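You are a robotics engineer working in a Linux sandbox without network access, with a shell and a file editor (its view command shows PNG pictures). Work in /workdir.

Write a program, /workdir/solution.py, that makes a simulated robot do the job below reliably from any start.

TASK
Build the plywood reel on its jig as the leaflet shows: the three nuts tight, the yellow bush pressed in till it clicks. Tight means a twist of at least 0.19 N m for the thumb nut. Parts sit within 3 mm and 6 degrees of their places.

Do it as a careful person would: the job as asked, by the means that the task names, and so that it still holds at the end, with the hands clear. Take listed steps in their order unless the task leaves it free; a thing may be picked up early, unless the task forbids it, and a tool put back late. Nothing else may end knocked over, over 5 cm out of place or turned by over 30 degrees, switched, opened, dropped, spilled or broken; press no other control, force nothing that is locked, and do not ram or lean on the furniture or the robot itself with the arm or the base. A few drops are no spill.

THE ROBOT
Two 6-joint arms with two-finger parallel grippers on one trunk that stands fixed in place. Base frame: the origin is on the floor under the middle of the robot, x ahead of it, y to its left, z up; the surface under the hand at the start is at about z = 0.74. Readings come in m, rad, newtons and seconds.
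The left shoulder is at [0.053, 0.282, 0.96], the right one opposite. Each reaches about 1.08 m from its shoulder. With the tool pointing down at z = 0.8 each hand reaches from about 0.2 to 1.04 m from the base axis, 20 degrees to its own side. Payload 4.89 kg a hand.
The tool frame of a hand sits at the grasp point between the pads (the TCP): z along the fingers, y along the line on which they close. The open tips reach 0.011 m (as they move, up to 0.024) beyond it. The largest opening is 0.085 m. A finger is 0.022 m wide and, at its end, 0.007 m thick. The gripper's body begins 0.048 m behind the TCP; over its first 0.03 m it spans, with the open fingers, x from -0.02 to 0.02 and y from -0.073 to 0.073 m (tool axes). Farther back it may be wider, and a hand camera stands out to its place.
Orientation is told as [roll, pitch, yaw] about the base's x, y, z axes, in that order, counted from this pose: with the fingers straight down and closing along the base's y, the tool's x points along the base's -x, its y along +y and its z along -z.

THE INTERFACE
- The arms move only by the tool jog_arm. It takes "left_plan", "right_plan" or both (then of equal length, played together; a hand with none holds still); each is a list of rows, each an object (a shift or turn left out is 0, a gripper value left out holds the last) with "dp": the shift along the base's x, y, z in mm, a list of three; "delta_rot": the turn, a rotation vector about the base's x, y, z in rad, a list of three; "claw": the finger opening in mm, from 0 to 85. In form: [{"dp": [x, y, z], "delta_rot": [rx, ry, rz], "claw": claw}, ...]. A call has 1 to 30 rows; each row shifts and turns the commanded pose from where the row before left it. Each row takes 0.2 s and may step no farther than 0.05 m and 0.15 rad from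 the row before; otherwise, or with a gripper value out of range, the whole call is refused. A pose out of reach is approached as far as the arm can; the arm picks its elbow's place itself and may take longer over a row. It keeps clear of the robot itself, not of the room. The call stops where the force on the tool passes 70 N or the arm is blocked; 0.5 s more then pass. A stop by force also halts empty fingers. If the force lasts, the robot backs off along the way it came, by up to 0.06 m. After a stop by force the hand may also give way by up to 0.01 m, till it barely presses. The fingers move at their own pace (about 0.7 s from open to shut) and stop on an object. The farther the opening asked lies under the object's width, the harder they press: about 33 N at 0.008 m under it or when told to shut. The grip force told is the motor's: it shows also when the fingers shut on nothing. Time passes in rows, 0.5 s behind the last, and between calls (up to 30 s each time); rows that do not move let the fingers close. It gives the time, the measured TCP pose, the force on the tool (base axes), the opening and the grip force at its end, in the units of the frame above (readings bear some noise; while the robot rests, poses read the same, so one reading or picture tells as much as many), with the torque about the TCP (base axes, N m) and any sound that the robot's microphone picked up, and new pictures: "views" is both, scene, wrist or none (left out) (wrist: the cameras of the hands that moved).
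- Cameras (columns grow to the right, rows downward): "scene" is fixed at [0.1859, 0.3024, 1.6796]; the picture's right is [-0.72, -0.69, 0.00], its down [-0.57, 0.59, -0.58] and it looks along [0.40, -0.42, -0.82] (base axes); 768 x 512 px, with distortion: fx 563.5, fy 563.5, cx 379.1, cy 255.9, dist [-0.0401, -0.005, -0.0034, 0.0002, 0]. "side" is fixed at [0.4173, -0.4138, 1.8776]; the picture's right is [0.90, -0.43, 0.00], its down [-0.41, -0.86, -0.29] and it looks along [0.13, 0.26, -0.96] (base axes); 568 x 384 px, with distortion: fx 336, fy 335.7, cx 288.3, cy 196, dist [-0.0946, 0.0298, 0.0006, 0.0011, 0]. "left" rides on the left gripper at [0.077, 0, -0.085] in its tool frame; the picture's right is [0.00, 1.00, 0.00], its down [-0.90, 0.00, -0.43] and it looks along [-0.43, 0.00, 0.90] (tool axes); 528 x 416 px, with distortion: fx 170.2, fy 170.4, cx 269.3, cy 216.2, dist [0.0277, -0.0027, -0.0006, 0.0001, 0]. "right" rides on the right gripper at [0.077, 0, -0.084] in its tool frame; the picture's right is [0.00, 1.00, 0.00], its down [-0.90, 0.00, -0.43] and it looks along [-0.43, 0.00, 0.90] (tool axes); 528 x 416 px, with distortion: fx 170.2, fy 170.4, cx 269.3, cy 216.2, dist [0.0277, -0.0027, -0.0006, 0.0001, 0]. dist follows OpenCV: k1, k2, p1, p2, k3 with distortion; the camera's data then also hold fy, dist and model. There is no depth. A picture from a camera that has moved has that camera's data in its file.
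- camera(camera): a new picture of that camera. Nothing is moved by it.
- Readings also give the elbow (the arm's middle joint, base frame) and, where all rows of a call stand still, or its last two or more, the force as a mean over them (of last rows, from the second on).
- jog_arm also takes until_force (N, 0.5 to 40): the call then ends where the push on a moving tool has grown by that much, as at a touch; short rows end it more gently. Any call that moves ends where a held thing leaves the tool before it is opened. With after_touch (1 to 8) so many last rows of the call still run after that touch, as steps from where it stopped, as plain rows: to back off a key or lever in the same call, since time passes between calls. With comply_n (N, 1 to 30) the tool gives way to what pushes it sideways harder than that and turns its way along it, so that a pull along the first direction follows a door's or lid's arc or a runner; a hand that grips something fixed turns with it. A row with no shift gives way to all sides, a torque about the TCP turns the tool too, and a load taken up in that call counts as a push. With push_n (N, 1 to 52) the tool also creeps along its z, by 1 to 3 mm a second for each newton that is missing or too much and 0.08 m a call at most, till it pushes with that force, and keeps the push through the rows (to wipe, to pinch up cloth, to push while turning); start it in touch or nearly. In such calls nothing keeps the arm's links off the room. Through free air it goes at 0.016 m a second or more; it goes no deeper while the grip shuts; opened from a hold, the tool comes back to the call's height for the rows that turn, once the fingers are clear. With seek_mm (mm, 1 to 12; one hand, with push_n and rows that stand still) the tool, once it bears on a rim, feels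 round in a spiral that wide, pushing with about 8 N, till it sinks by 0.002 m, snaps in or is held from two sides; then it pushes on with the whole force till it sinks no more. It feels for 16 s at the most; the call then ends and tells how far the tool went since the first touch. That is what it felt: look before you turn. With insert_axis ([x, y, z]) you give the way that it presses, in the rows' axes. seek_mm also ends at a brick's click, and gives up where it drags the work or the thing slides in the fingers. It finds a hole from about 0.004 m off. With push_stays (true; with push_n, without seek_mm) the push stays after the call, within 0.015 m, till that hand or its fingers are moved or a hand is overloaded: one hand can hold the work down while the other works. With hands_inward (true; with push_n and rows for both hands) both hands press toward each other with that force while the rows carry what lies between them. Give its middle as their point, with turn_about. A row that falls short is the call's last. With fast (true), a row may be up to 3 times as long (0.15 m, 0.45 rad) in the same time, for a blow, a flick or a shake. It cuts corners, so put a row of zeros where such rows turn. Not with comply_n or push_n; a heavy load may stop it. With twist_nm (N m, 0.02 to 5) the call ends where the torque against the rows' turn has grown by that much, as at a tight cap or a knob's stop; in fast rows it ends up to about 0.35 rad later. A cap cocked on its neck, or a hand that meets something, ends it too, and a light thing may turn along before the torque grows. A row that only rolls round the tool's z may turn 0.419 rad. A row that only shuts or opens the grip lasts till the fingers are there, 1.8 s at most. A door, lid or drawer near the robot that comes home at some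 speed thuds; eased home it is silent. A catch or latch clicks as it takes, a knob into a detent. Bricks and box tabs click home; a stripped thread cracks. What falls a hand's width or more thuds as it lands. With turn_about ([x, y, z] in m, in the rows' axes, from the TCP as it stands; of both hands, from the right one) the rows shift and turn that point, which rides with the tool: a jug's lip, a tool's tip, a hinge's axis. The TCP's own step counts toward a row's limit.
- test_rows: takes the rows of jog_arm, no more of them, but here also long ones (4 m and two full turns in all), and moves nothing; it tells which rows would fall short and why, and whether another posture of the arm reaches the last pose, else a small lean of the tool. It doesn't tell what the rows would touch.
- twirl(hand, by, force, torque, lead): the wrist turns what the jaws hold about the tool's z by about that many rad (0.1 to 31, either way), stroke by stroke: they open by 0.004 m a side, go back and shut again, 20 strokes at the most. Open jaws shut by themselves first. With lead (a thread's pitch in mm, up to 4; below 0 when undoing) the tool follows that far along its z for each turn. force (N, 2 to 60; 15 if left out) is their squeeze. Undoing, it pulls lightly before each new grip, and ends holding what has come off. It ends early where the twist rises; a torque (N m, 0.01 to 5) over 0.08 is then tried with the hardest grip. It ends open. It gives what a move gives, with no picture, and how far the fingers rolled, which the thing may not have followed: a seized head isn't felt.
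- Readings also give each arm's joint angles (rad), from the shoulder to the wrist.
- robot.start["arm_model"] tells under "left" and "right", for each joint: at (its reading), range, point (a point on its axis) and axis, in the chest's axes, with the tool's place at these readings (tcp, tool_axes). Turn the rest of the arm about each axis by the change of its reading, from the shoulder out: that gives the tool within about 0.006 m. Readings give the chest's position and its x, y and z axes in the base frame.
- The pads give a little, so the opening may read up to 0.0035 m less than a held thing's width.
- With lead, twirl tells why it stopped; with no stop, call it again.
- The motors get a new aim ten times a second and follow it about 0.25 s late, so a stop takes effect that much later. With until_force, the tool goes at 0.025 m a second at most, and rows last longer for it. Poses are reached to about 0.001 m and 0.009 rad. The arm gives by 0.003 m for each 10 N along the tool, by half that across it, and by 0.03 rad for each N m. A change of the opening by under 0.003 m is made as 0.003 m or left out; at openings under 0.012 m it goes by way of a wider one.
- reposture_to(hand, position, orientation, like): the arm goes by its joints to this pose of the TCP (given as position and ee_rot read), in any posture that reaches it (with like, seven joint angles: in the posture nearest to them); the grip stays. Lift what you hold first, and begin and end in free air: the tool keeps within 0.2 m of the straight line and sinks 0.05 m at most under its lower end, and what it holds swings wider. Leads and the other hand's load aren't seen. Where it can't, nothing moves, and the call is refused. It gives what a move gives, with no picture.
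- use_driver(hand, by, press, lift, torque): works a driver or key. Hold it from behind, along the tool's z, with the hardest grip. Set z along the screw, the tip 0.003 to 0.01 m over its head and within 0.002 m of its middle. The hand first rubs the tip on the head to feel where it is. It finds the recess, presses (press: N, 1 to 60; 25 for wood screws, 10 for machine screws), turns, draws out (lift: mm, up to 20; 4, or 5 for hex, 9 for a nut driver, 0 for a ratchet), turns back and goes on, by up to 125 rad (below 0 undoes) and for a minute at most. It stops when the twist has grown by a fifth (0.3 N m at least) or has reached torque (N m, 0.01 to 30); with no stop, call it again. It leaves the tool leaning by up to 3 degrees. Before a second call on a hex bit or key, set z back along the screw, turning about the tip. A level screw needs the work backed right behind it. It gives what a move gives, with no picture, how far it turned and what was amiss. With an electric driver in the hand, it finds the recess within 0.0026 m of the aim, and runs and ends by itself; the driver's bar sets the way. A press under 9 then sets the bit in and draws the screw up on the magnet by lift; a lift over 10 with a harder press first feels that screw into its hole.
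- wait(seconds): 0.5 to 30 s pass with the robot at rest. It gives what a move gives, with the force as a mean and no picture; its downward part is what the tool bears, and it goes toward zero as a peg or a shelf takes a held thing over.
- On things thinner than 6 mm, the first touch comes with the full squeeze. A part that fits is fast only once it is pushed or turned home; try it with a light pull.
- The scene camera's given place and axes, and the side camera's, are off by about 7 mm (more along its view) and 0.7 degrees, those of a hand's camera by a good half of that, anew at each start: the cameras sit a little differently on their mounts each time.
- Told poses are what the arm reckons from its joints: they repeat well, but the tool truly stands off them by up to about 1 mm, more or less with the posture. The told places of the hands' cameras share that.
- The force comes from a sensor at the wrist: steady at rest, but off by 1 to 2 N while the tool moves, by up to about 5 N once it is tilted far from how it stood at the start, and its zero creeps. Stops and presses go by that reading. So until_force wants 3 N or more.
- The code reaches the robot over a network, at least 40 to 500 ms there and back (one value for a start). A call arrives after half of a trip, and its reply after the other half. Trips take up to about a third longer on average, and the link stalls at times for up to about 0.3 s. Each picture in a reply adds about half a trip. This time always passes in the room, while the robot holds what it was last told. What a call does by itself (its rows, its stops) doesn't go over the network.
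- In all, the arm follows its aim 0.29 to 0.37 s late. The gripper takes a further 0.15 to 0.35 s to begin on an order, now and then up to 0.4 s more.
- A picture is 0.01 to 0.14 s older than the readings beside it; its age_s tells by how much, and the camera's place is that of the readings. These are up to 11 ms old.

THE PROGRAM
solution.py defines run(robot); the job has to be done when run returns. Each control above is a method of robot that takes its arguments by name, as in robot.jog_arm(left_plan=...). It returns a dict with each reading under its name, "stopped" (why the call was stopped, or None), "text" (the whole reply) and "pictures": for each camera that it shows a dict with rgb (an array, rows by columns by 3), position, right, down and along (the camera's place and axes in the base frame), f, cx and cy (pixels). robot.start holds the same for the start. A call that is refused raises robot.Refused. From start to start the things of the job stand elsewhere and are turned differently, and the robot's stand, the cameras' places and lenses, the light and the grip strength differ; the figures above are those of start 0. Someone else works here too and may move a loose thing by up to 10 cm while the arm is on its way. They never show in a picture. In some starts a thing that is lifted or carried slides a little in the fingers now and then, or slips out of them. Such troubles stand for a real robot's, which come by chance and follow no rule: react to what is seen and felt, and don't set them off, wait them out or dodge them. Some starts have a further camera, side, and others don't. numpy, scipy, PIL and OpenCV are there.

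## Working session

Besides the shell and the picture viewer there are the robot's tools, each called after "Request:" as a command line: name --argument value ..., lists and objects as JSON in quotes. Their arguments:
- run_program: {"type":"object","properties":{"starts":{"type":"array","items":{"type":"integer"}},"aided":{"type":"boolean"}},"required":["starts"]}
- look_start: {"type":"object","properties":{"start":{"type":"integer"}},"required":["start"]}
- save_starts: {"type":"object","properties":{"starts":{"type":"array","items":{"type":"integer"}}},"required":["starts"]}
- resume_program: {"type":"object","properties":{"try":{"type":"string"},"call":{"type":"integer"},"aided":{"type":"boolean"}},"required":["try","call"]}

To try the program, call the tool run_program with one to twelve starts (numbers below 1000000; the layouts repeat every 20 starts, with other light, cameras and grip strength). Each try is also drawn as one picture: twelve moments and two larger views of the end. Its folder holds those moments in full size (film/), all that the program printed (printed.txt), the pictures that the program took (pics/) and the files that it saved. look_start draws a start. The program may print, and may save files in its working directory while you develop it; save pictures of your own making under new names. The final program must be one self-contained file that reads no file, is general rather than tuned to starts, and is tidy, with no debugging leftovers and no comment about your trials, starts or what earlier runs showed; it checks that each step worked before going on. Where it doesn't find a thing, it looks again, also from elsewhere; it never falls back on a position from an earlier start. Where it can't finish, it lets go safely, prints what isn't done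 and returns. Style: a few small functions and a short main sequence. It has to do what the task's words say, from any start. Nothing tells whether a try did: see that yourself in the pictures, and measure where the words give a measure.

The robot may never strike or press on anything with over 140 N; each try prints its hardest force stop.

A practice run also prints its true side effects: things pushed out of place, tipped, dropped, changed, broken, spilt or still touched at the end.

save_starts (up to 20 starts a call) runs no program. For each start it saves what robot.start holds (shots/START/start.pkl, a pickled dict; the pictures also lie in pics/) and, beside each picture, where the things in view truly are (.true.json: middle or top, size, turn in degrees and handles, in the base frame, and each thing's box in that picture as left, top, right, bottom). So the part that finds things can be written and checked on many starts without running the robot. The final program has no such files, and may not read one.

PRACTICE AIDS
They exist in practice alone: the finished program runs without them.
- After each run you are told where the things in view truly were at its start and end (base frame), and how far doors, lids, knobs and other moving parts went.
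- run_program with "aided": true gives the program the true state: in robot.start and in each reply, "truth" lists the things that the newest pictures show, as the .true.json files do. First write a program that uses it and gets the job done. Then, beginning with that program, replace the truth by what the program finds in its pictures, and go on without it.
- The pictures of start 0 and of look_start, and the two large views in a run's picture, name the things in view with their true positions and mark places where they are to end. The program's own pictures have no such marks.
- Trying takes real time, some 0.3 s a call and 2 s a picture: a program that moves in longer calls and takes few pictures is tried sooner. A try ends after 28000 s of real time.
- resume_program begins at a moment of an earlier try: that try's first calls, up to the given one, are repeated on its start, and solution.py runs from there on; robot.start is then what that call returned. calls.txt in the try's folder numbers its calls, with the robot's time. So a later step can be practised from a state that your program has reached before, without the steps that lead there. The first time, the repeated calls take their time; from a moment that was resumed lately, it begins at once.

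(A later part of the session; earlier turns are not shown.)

```bash
cd /workdir; wc -l src/*.py; cat build.py
```

```text
  177 src/a_geometry.py
  335 src/b_vision.py
  162 src/c_hand.py
  320 src/d_cell.py
  142 src/e_plans.py
  310 src/f_steps.py
   58 src/z_dev.py
 1504 total
import sys, glob
final = 'final' in sys.argv
text = ''.join(open(f).read() for f in sorted(glob.glob('/workdir/src/[a-y]_*.py')))
if final:
    text = ''.join(l for l in text.splitlines(True) if not l.rstrip().endswith('# dev'))
else:
    text += open('/workdir/src/z_dev.py').read()
    for f in sys.argv[1:]: text += open(f).read()
compile(text, 'solution.py', 'exec')
open('/workdir/solution.py', 'w').write(text); print(len(text.splitlines()), 'lines')
```

```bash
cd /workdir; cat src/a_geometry.py src/b_vision.py
```

```text
"""Builds the plywood reel on its jig: tube, six staves, upper flange, three nuts, bush.

Parts are found with the hand cameras by fitting their edges. Poses are 4 x 4 matrices in
the base frame, in metres; the sizes of parts and gripper are written in millimetres.
"""
from collections import Counter, namedtuple
from contextlib import suppress
from copy import copy
from functools import cache, partial
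from itertools import product

import cv2
import numpy as np
from scipy.spatial import KDTree
from scipy.spatial.transform import Rotation

MM = 0.001
DEG = np.pi / 180
TABLE = 0.74
UP = np.array([0.0, 0.0, 1.0])
RANDOM = np.random.default_rng(0)
inv, norm = np.linalg.inv, np.linalg.norm


# ---------------------------------------------------------------- poses and shapes

def frame(position=(0, 0, 0), turn=(0, 0, 0)):
    pose = np.eye(4)
    pose[:3, :3] = Rotation.from_rotvec(turn).as_matrix()
    pose[:3, 3] = position
    return pose


def spin(angle):
    return frame(turn=(0, 0, angle))


def apply(pose, points):
    return np.asarray(points) @ pose[:3, :3].T + pose[:3, 3]


def rotvec(pose):
    return Rotation.from_matrix(pose[:3, :3]).as_rotvec()


def polar(radius, angle, z=0.0):
    return np.stack(np.broadcast_arrays(radius * np.cos(angle), radius * np.sin(angle), z), -1)


def spread(low, high, step, least=1):
    """The middles of equal pieces of a span."""
    count = max(least, round((high - low) / step))
    return low + (np.arange(count) + 0.5) * (high - low) / count


def grid(*axes):
    return np.stack(np.meshgrid(*axes, indexing="ij"), -1).reshape(-1, len(axes))


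def block(low, high, step=5 * MM):
    return grid(*[np.linspace(a, b, int(np.ceil((b - a) / step)) + 1) for a, b in zip(low, high)])


Ring = namedtuple("Ring", "inner outer foot top half", defaults=[np.pi])


def outline(ring, z, face):
    """Edge samples round one flat face of a ring: point, that face's normal, the wall's normal."""
    for radius, side in (ring.inner, -1), (ring.outer, 1):
        if radius:
            angle = spread(-ring.half, ring.half, np.sqrt(0.5 / radius), 12)
            yield polar(radius * MM, angle, z * MM), face * UP, polar(side, angle)
    for side in (-1, 1) if ring.half < np.pi else ():
        radii = spread(ring.inner + 1, ring.outer - 1, 2) * MM
        yield polar(radii, side * ring.half, z * MM), face * UP, polar(1, side * (ring.half + np.pi / 2))


def uprights(ring):
    """Edge samples along a ring's walls: its corners, and facets that show as its silhouette."""
    z = spread(ring.foot + 1, ring.top - 1, np.sqrt(ring.top - ring.foot) / 2) * MM
    for angle in spread(-ring.half, ring.half, 10 * DEG):
        yield polar(ring.outer * MM, angle, z), polar(1, angle - 5 * DEG), polar(1, angle + 5 * DEG)
    for side in (-1, 1) if ring.half < np.pi else ():
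        for radius, wall in (ring.inner, -1), (ring.outer, 1):
            angle = side * ring.half
            yield polar(radius * MM, angle, z), polar(wall, angle), polar(1, angle + side * np.pi / 2)


class Shape:
    """A solid made of rings about its z axis, with cuts (pose, ring) let into its top face."""

    def __init__(self, name, colour, rings, cuts=(), symmetry=0.0):
        self.name, self.colour, self.rings, self.symmetry = name, colour, rings, symmetry
        edges = [edge for ring in rings for edge in
                 (*outline(ring, ring.top, 1), *outline(ring, ring.foot, -1), *uprights(ring))]
        solid = sum(len(edge[0]) for edge in edges)
        edges += [(apply(pose, point), face, -wall @ pose[:3, :3].T)
                  for pose, ring in cuts for point, face, wall in outline(ring, ring.top, 1)]
        point, face, wall = edges = np.hstack([np.broadcast_arrays(*edge) for edge in edges])
        covered = self.contains(point + 0.5 * MM * (face - wall)) & (face[:, 2] != 0)
        hollow = (np.arange(len(point)) >= solid) | ((point * wall).sum(1) < 0) & (rings[0].half == np.pi)
        (self.point, self.face, self.wall), self.hollow = edges[:, ~covered], hollow[~covered]
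        self.smooth = (self.face * self.wall).sum(1) > 0.9
        self.along = np.cross(self.face, self.wall)
        self.along /= norm(self.along, axis=1, keepdims=True)
        self.cloud = np.vstack([
            polar(radius * MM, np.linspace(-ring.half, ring.half, int(radius * ring.half / 2) + 2), z * MM)
            for ring in rings
            for radius in np.linspace(ring.inner, ring.outer, int((ring.outer - ring.inner) / 5) + 2)
            for z in np.linspace(ring.foot, ring.top, int((ring.top - ring.foot) / 7) + 2)])
        self.box = np.array([self.cloud.min(0), self.cloud.max(0)])
        self.middle = self.box.mean(0)
        self.height = self.box[1, 2]
        self.widest = max(rings, key=lambda ring: ring.outer)
        self.flip = frame((0, 0, (self.widest.foot + self.widest.top) * MM), (np.pi, 0, 0))
        self.reversible = len(rings) == 1

    def righted(self, pose):
        """The same pose, with the upper end counted as the top if both ends are alike."""
        return pose @ self.flip if self.reversible and pose[2, 2] < 0 else pose

    def contains(self, points):
        x, y, z = np.moveaxis(points / MM, -1, 0)
        radius, angle = np.hypot(x, y), abs(np.arctan2(y, x))
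        return np.any([(ring.inner < radius) & (radius < ring.outer) & (angle <= ring.half)
                       & (ring.foot < z) & (z < ring.top) for ring in self.rings], 0)

    def visible(self, eye):
        """Which edge samples show from an eye in the shape's frame, and which of their two faces do."""
        ray = eye - self.point
        ray /= norm(ray, axis=1, keepdims=True)
        face, wall = (self.face * ray).sum(1) > 0, (self.wall * ray).sum(1) > 0
        shown = np.flatnonzero(np.where(self.smooth, face != wall, face | wall))
        steps = np.geomspace(1, 90, 14)[:, None, None] * MM
        start = self.point[shown] + 0.3 * MM * (self.face[shown] + self.wall[shown])
        hidden = self.contains(start + steps * ray[shown]).any(0)
        shown = shown[~hidden & (face[shown] | ~self.hollow[shown])]
        return shown, face[shown], wall[shown]


def holes(radius, first, size, z):
    return [(frame(polar(radius * MM, (first + k * 120) * DEG)), Ring(0, size, 0, z)) for k in range(3)]


STUD_CIRCLE = 56
POCKETS = [spin((30 + 60 * k) * DEG) for k in range(6)]
LOWER = Shape("lower flange", "wood", [Ring(16.3, 125, 0, 12)],
              [(pocket, Ring(64.5, 75.6, 0, 12, 28.5 * DEG)) for pocket in POCKETS] + holes(102, 60, 5.3, 12),
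              120 * DEG)
UPPER = Shape("upper flange", "wood", [Ring(13.5, 125, 0, 18), Ring(13.5, 17.5, 18, 37.5)],
              holes(STUD_CIRCLE, 0, 3.6, 18) + holes(102, 60, 5.3, 18) + [(np.eye(4), Ring(0, 34.2, 0, 20))],
              120 * DEG)
STAVE = Shape("stave", "wood", [Ring(65, 74.8, 0, 99.8, 28.2 * DEG)], symmetry=360 * DEG)
TUBE = Shape("tube", "steel", [Ring(13.4, 16, 0, 99)])
NUT = Shape("nut", "brass", [Ring(3.3, 9.8, 0, 9.5), Ring(3.3, 12.2, 9.5, 21)])
BUSH = Shape("bush", "yellow", [Ring(10.2, 13.0, 0, 14), Ring(10.2, 17.8, 14, 25)])


def fingertip(opening):
    """How far the fingers reach beyond the TCP, in mm."""
    return np.sqrt(57.15 ** 2 - (opening / 2 - 5.3) ** 2) - 33.15


@cache
def gripper(opening):
    """Boxes (low corner, high corner) in the tool frame: fingers, body, plug, wrist, and last the camera."""
    gap, tip = opening / 2, fingertip(opening)
    finger = [((-11, gap, tip - 19), (11, gap + 7.5, tip)),
              ((-11, gap, tip - 37), (11, gap + 11, tip - 19)),
              ((-14, gap + 2, tip - 45), (14, gap + 20, tip - 35)),
              ((-14, gap + 10, -52), (14, gap + 31, tip - 44)),
              ((-20, gap / 2 + 5, -52), (20, gap + 13, tip - 40)),
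              ((-20, 7, -95), (20, 63 + opening / 8.5, -50))]
    boxes = finger + [((a, -e, c), (d, -b, f)) for (a, b, c), (d, e, f) in finger]
    boxes += [((-27, -42, -110), (20, 42, -58)), ((-59, -17, -127), (-18, 17, -81)), ((-39, -39, -170), (39, 39, -94)),
              ((-55, -55, -300), (55, 55, -170)), ((30, -22, -130), (102, 22, -75))]
    return np.array(boxes) * MM


# ---------------------------------------------------------------- pictures

def ramp(value, low, high):
    return np.clip((value - low) / (high - low), 0, 1)


def blur(image, width):
    return cv2.GaussianBlur(image.astype(np.float32), (0, 0), width)


def likeness(rgb, colour):
    """How much each pixel looks like a material, from 0 to 1."""
    red, green, blue = np.moveaxis(np.log(blur(rgb, 0.7) + 8), -1, 0)
    warm, yellow = red - green, (red + green) / 2 - blue
    light = red - np.median(red[warm <= max(-0.25, warm.min())])
    if colour == "wood":
        return ramp(warm, 0.0, 0.15) * ramp(yellow, 0.25, 0.4) * ramp(yellow, 1.1, 0.8) * ramp(light, -0.6, 1.3)
    if colour == "brass":
        return ramp(warm, -0.25, -0.05) * ramp(yellow, 0.45, 0.7) * ramp(warm - yellow / 2, 0.0, -0.12)
    if colour == "yellow":
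        return ramp(warm, -0.15, 0.0) * ramp(yellow, 0.7, 1.1)
    if colour == "table":
        return ramp(warm, -0.12, -0.24)
    if colour == "paper":
        return ramp(warm, -0.14, -0.06) * ramp(yellow, 0.45, 0.25) * ramp(light, 0.5, 0.8)
    if colour == "dark":
        return ramp(abs(warm), 0.3, 0.15) * ramp(light, 0.6, 0.3)
    return ramp(light, -1.0, 0.8) * ramp(warm, 0.25, 0.1) * ramp(yellow, 0.6, 0.4) * 2


def sample(image, pixels, method=cv2.INTER_LINEAR):
    return cv2.remap(image, pixels.astype(np.float32), None, method, borderMode=cv2.BORDER_REPLICATE)


class View:
    """One picture of a hand camera, with the pose and opening of that hand."""

    def __init__(self, picture, told, hand):
        self.picture, self.told, self.hand, self.tool = picture, told, hand, hand.pose
        self.fingers = gripper(hand.opening)[:-2] + np.array([[-MM], [MM]])
        light = blur((picture["rgb"] / 255) ** 2.2, 0.6)
        self.level = blur(light.mean(2), 1.5) + 0.02
        self.slope = [cv2.Scharr(light, -1, *order, scale=1 / 32) for order in ((1, 0), (0, 1))]
        self.depth = np.full(self.level.shape, 9, np.float32)  # how far each pixel sees

    @property
    def camera(self):
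        return self.told @ self.hand.mount

    def project(self, points, nudge=np.eye(4)):
        x, y, depth = np.moveaxis(apply(inv(self.camera @ nudge), points), -1, 0)
        x, y = (np.clip(value / np.maximum(depth, 1e-6), -2.2, 2.2) for value in (x, y))
        k1, k2, p1, p2, k3 = self.picture["dist"]
        r2 = x * x + y * y
        gain = 1 + r2 * (k1 + r2 * (k2 + r2 * k3))
        u = x * gain + 2 * p1 * x * y + p2 * (r2 + 2 * x * x)
        v = y * gain + p1 * (r2 + 2 * y * y) + 2 * p2 * x * y
        return np.stack([u * self.picture["f"] + self.picture["cx"], v * self.picture["fy"] + self.picture["cy"]], -1)

    def cells(self, pixels):
        return tuple(np.clip(pixels[..., 1 - k] + 0.5, 0, self.level.shape[k] - 1).astype(int) for k in (0, 1))

    def screened(self, points):
        """The same view, knowing that these points hide what lies behind them."""
        view, distance = copy(self), norm(points - self.camera[:3, 3], axis=1)
        for size, within in (5, 9), (9, 0.2), (13, 0.12):
            depth = np.full_like(self.depth, 9)
            np.minimum.at(depth, self.cells(self.project(points[distance < within])), distance[distance < within])
            view.depth = np.minimum(view.depth, cv2.erode(depth, np.ones((size, size))))
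        return view

    def without(self, parts):
        """The same view, blind to the edges of these parts."""
        view = copy(self)
        view.depth = self.depth.copy()
        for part in parts:
            shown = part.shape.visible(apply(inv(part.pose), self.camera[:3, 3]))[0]
            ends = part.shape.point[shown, None] + part.shape.along[shown, None] * [[-3 * MM], [3 * MM]]
            cv2.polylines(view.depth, self.project(apply(part.pose, ends)).round().astype(np.int32), False, 0, 2)
        return view

    def sees(self, points):
        """Which points lie in the picture and not behind the gripper or the screen."""
        pixels = self.project(points)
        seen = ((pixels > 3) & (pixels < np.array(self.level.shape[::-1]) - 4)).all(-1)
        seen &= norm(points - self.camera[:3, 3], axis=-1) < self.depth[self.cells(pixels)] + 8 * MM
        eye = apply(inv(self.tool), self.camera[:3, 3])
        ray = apply(inv(self.tool), points[seen]) - eye
        crossings = (self.fingers - eye)[:, :, None] / np.where(ray == 0, 1e-9, ray)
        enter, leave = crossings.min(1).max(-1), crossings.max(1).min(-1)
        seen[seen] = ~((enter < leave) & (enter < 1) & (leave > 0)).any(0)
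        return seen

    def edges(self, shape, pose, reach):
        """Seeks each visible edge sample across its edge: (sample, normal, pixel found, shift, clarity)."""
        shown, face, wall = shape.visible(apply(inv(pose), self.camera[:3, 3]))
        points = apply(pose, shape.point[shown])
        keep = self.sees(points)
        shown, points, face, wall = shown[keep], points[keep], face[keep], wall[keep]
        if not len(shown):
            return shown, np.zeros((0, 2)), np.zeros((0, 2)), np.zeros(0), np.zeros(0)
        along, walls = (vectors[shown] @ pose[:3, :3].T for vectors in (shape.along, shape.wall))
        pixels = self.project(points)
        normal = (self.project(points + 0.1 * MM * along) - pixels) @ [[0, 1], [-1, 0]]
        normal /= norm(normal, axis=1, keepdims=True) + 1e-12
        # An end face that is turned up is redder than its wall and than a hole in it.
        top = face & (shape.face[shown, 2] * pose[2, 2] > 0.8)
        lit = top & (wall | shape.hollow[shown])
        inward = np.sign(((self.project(points - 0.1 * MM * walls) - pixels) * normal).sum(1))
        shifts = np.arange(-reach - 0.5, reach + 0.6, 0.5)
        track = pixels[:, None] + shifts[:, None] * normal[:, None]
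        slope = sum(sample(self.slope[k], track, cv2.INTER_CUBIC) * normal[:, k, None, None] for k in (0, 1))
        strength = np.where(lit[:, None], slope[..., 0] * inward[:, None], norm(slope, axis=2) / 1.3)
        before, here, after = strength[:, :-2], strength[:, 1:-1], strength[:, 2:]
        contrast = here / sample(self.level, track)[:, 1:-1] * ((here > before) & (here >= after))
        merit = np.sqrt(np.clip(contrast, 0, 0.6)) * np.exp(-0.5 * (shifts[1:-1] / reach) ** 2)
        best = np.arange(len(shown)), merit.argmax(1)
        bend = np.minimum(before[best] - 2 * here[best] + after[best], -1e-9)
        shift = shifts[1:-1][best[1]] + np.clip(0.25 * (before[best] - after[best]) / bend, -0.3, 0.3)
        clarity = ramp(contrast[best], 0.03, 0.12) * np.where(top, 1, 0.5)
        return shown, normal, pixels + shift[:, None] * normal, shift, clarity


def support(shape, pose, views, within=1.0, doubt=5):
    """How well the pictures bear out the shape's edges at this pose, from 0 to 1; doubt asks for many of them."""
    found = total = 0
    for view in views:
        shown, _, _, shift, clarity = view.edges(shape, pose, within + 0.5)
        found += (clarity / (1 + (shift / within) ** 4)).sum()
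        total += np.where(shape.face[shown, 2] * pose[2, 2] > 0.8, 1, 0.5).sum()
    return found / (total + doubt)


def refine(shape, pose, views, slack, axes=np.eye(4), reaches=(5, 3, 2, 1.5), hand=None):
    """Fits the pose to the edges. Slack: how far it may shift (mm) and turn (degrees) along the axes.

    With a hand given, the way that its camera sits on its mount is fitted too.
    """
    scale = np.multiply([*slack, 5, 5, 8, 0.6, 0.6, 0.6], ([MM] * 3 + [DEG] * 3) * 2)
    pivot = frame(apply(pose, shape.middle), rotvec(axes))
    local, mount = inv(pivot) @ pose, hand and hand.mount
    x = np.zeros(12 if hand else 6)

    def moved(x, first=0):
        return frame(*np.split(x[first:first + 6] * scale[first:first + 6], 2))

    def misses(x):
        nudge = inv(hand.mount) @ mount @ moved(x, 6) if hand else np.eye(4)
        return np.concatenate([
            ((view.project(apply(pivot @ moved(x) @ local, shape.point[shown]), nudge) - found) * normal).sum(1)
            for view, (shown, normal, found, _, _) in zip(views, seen)])

    for reach in reaches:
        seen = [view.edges(shape, pivot @ moved(x) @ local, reach) for view in views]
        clarity = np.concatenate([edges[4] for edges in seen])
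        miss = misses(x)
        slopes = np.column_stack([(misses(x + 0.01 * unit) - miss) / 0.01 for unit in np.eye(len(x))])
        step = np.zeros(len(x))
        for width in np.geomspace(reach, reach / 5, 6):
            weighted = slopes.T * clarity / (1 + ((miss + slopes @ step) / width) ** 2) / (reach / 2) ** 2
            step = -np.linalg.solve(weighted @ slopes + np.eye(len(x)), weighted @ miss + x)
        x += step
        if hand:
            hand.mount = mount @ moved(x, 6)
    return pivot @ moved(x) @ local


def best_turn(flange, pose, views):
    """Turns a flange about its axis till its holes match."""
    return max((pose @ spin(angle * DEG) for angle in range(-60, 60)), key=lambda pose: support(flange, pose, views))


def settle(shape, pose, views, tilt):
    """Fits a rough pose."""
    if shape is UPPER:
        pose = best_turn(shape, refine(shape, pose, views, (5, 5, 5, tilt, tilt, 1)), views[:3])
    return refine(shape, pose, views, (4, 4, min(4, 2 * tilt), tilt, tilt, 6), reaches=(3, 2, 1.5))


def nearest(views, point, count=3):
    return sorted(views, key=lambda view: norm(view.camera[:3, 3] - point) - view.sees(point[None])[0])[:count]


STEP = 3 * MM
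ROWS, COLUMNS = np.arange(0.28, 1.16, STEP), np.arange(-0.85, 0.8, STEP)


def chart(views, colour, z):
    """A map of a material at one height: the mean over the pictures, the steepest counting most."""
    points = grid(ROWS, COLUMNS, [z]).reshape(len(ROWS), len(COLUMNS), 3).astype(np.float32)
    total = count = 0
    for view in views:
        ray = view.camera[:3, 3] - points
        weight = view.sees(points) * (ray[..., 2] / norm(ray, axis=-1)) ** 6
        total += weight * sample(likeness(view.picture["rgb"], colour), view.project(points))
        count += weight
    return (total / (count + 0.005)).astype(np.float32)


def stamp_of(shape, rest):
    """The shape seen from above, 1 mm a pixel, as weights: plus inside it and minus around it."""
    cloud = apply(rest, shape.cloud)
    half = int(norm(cloud[:, :2], axis=1).max() / MM) + 8
    span = np.arange(-half, half + 1) * MM
    points = grid(span, span, spread(cloud[:, 2].min(), cloud[:, 2].max(), 3 * MM))
    inside = shape.contains(apply(inv(rest), points)).reshape(len(span), len(span), -1).any(2).astype(np.float32)
    around = cv2.dilate(inside, cv2.getStructuringElement(cv2.MORPH_ELLIPSE, (13, 13))) - inside
    return inside / inside.sum() - around / around.sum()


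def peaks(image, stamp, yaws, allowed, count):
    """Where a stamp matches a chart best: a list of (score, shift and turn on the table)."""
    half = len(stamp) // 2
    span = np.arange(-(half // 3), half // 3 + 1) * STEP / MM
    points = grid(span, span, [0]).reshape(len(span), len(span), 3)
    soft = blur(stamp, 1.2) * (STEP / MM) ** 2
    scores = np.array([cv2.filter2D(image, -1, sample(soft, apply(spin(-yaw), points)[..., 1::-1] + half))
                       for yaw in yaws])
    best = scores.max(0) * allowed
    rows, columns = np.nonzero((best == cv2.dilate(best, np.ones((5, 5)))) & (best > 0.08))
    order = np.argsort(-best[rows, columns])[:count]
    return [(best[i, j], frame((ROWS[i], COLUMNS[j], 0), (0, 0, yaws[scores[:, i, j].argmax()])))
            for i, j in zip(rows[order], columns[order])]


def resting(shape, tip=0.0):
    """The shape on the table, its middle over the origin, tipped about the y axis."""
    pose = frame(turn=(0, tip, 0)) @ frame(-shape.middle)
    return frame((0, 0, TABLE - apply(pose, shape.cloud)[:, 2].min())) @ pose


def on_table(shape, views, ground, count, tip=0.0):
    """Likely poses of a shape that stands on the table, or lies tipped on it, each with its score."""
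    rest = resting(shape, tip)
    yaws = np.arange(-180, 180, 8) * DEG if shape is STAVE or tip else [0.0]
    image = chart(views, shape.colour, TABLE + (shape.widest.outer if tip else shape.widest.top) * MM)
    return [(score, place @ rest) for score, place in peaks(image, stamp_of(shape, rest), yaws, ground, count)]


def on_chart(points):
    cells = np.round((points[:, :2] - [ROWS[0], COLUMNS[0]]) / STEP).astype(int)
    return tuple(cells.clip(0, [len(ROWS) - 1, len(COLUMNS) - 1]).T)


# ---------------------------------------------------------------- fallen parts

class Clues:
    """What one view says for an edge of a thing of some colour, at any place and in any direction."""

    def __init__(self, view, colour):
        self.view, self.eye, self.depth = view, view.camera[:3, 3], view.depth.copy()
        self.depth[[0, -1]] = self.depth[:, [0, -1]] = 0
        for box in view.fingers:
            corners = view.project(apply(view.tool, grid(*box.T)))
            cv2.fillConvexPoly(self.depth, cv2.convexHull(corners.round().astype(np.int32)), 0)
        mirror = colour == "steel"
        self.tint = cv2.dilate(ramp(likeness(view.picture["rgb"], colour) + mirror, 0.05, 0.3), np.ones((5, 5)))
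        strength = np.array([norm(view.slope[0] * np.cos(way) + view.slope[1] * np.sin(way), axis=2)
                             for way in np.arange(6) * 30 * DEG])
        self.edges = ramp(strength / view.level, 0.04, 0.2) * ramp(strength / (strength.max(0) + 1e-6), 0.8, 0.95)
        self.soften(1.5)

    def soften(self, width):
        plain = 0.15 * (1 - blur(self.tint, width)) + 0.03
        self.maps = np.array([(blur(edges, width) - blur(edges, 3 * width)) * (1 + width / 1.5) - plain
                              for edges in self.edges * self.tint])

    def at(self, points, along=None):
        pixels, distance = self.view.project(points), norm(points - self.eye, axis=-1)
        cells = self.view.cells(pixels)
        if along is None:
            value = self.maps.max(0)[cells]
        else:
            du, dv = np.moveaxis(self.view.project(points + MM * along) - pixels, -1, 0)
            value = self.maps[(np.round(np.arctan2(du, -dv) / (30 * DEG)).astype(int) % 6, *cells)]
        return value * (distance < self.depth[cells]) * 0.3 / distance


def leading(merit, count):
    return np.argsort(-merit)[:count]


def guesses(shape, clues, spots, count):
    """Turns and middles that each lay some edge of the shape along an edge seen at one of the spots."""
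    spots = spots[leading(sum(clue.at(spots) for clue in clues), 3000)]
    ways = Rotation.random(40, random_state=RANDOM)
    merit = sum(clue.at(np.repeat(spots[:, None], len(ways), 1), ways.apply(UP)) for clue in clues)
    chosen = RANDOM.choice(leading(merit.max(1), 600), count)
    edge = RANDOM.choice(np.flatnonzero(~shape.smooth | (RANDOM.random(len(shape.smooth)) < 0.15)), count)
    wall, along = shape.wall[edge], shape.along[edge] * RANDOM.choice([-1, 1], (count, 1))
    rolls = Rotation.from_rotvec(RANDOM.uniform(-np.pi, np.pi, (count, 1)) * UP)
    turns = (ways[merit.argmax(1)[chosen]] * rolls).as_matrix() @ np.stack([wall, np.cross(along, wall), along], 1)
    return turns, spots[chosen] + np.einsum("nij,nj->ni", turns, shape.middle - shape.point[edge])


def merit_of(shape, edges, clues, turns, middles):
    """How much the clues speak for the shape at each of many poses."""
    if len(turns) > 2000:
        batches = zip(np.array_split(turns, 10), np.array_split(middles, 10))
        return np.concatenate([merit_of(shape, edges, clues, *batch) for batch in batches])
    point, face, wall, along = (vectors[edges] @ turns.transpose(0, 2, 1) for vectors in
                                (shape.point - shape.middle, shape.face, shape.wall, shape.along))
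    point += middles[:, None]
    merit = -3 * np.maximum((TABLE - point[..., 2].min(1)) / (5 * MM) - 1, 0)
    for clue in clues:
        ray = clue.eye - point
        a, b = ((normal * ray).sum(-1) / norm(ray, axis=-1) for normal in (face, wall))
        shown = np.where(shape.smooth[edges], abs(a + b) < 0.5, (a > 0) | (b > 0) & ~shape.hollow[edges])
        merit += (shown * clue.at(point, along)).sum(1)
    return merit


def lying(shape, views, ground, place, within):
    """Likely poses of a shape that lies any way round a place: many guesses climb toward the clues."""
    clues = [Clues(view, shape.colour) for view in views]
    spots = place + RANDOM.normal(size=(1000000, 3)) * RANDOM.uniform(0.03, within, (1000000, 1))
    spots[:, 2] = TABLE + RANDOM.uniform(0.05, 0.4, len(spots)) ** 2
    turns, middles = guesses(shape, clues, spots[ground[on_chart(spots)] > 0], 16000)
    for width, rounds, keep, crowd in (3, 0, 1500, 1500), (3, 10, 500, 25), (2, 20, 160, 10), (1.2, 40, 6, 1):
        for clue in clues:
            clue.soften(width)
        judge = partial(merit_of, shape, RANDOM.permutation(len(shape.point))[:int(160 / width) + 30], clues)
        merit = judge(turns, middles)
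        for _ in range(rounds):
            shift, turn = RANDOM.normal(size=(2, len(merit), 3)) * RANDOM.uniform(0.3, 2.2, (len(merit), 1)) * width * MM
            turned = Rotation.from_rotvec(1.5 * turn / norm(shape.box[1] - shape.middle)).as_matrix() @ turns
            tried = judge(turned, middles + shift)
            up = tried > merit
            turns[up], middles[up], merit[up] = turned[up], (middles + shift)[up], tried[up]
        kept = [k for k in leading(merit, 1500)
                if ((norm(middles - middles[k], axis=1) < 0.015) & (merit > merit[k])).sum() < crowd][:keep]
        turns, middles = turns[kept], middles[kept]
    return [frame(middle, rotvec(turn)) @ frame(-shape.middle) for turn, middle in zip(turns, middles)]
```

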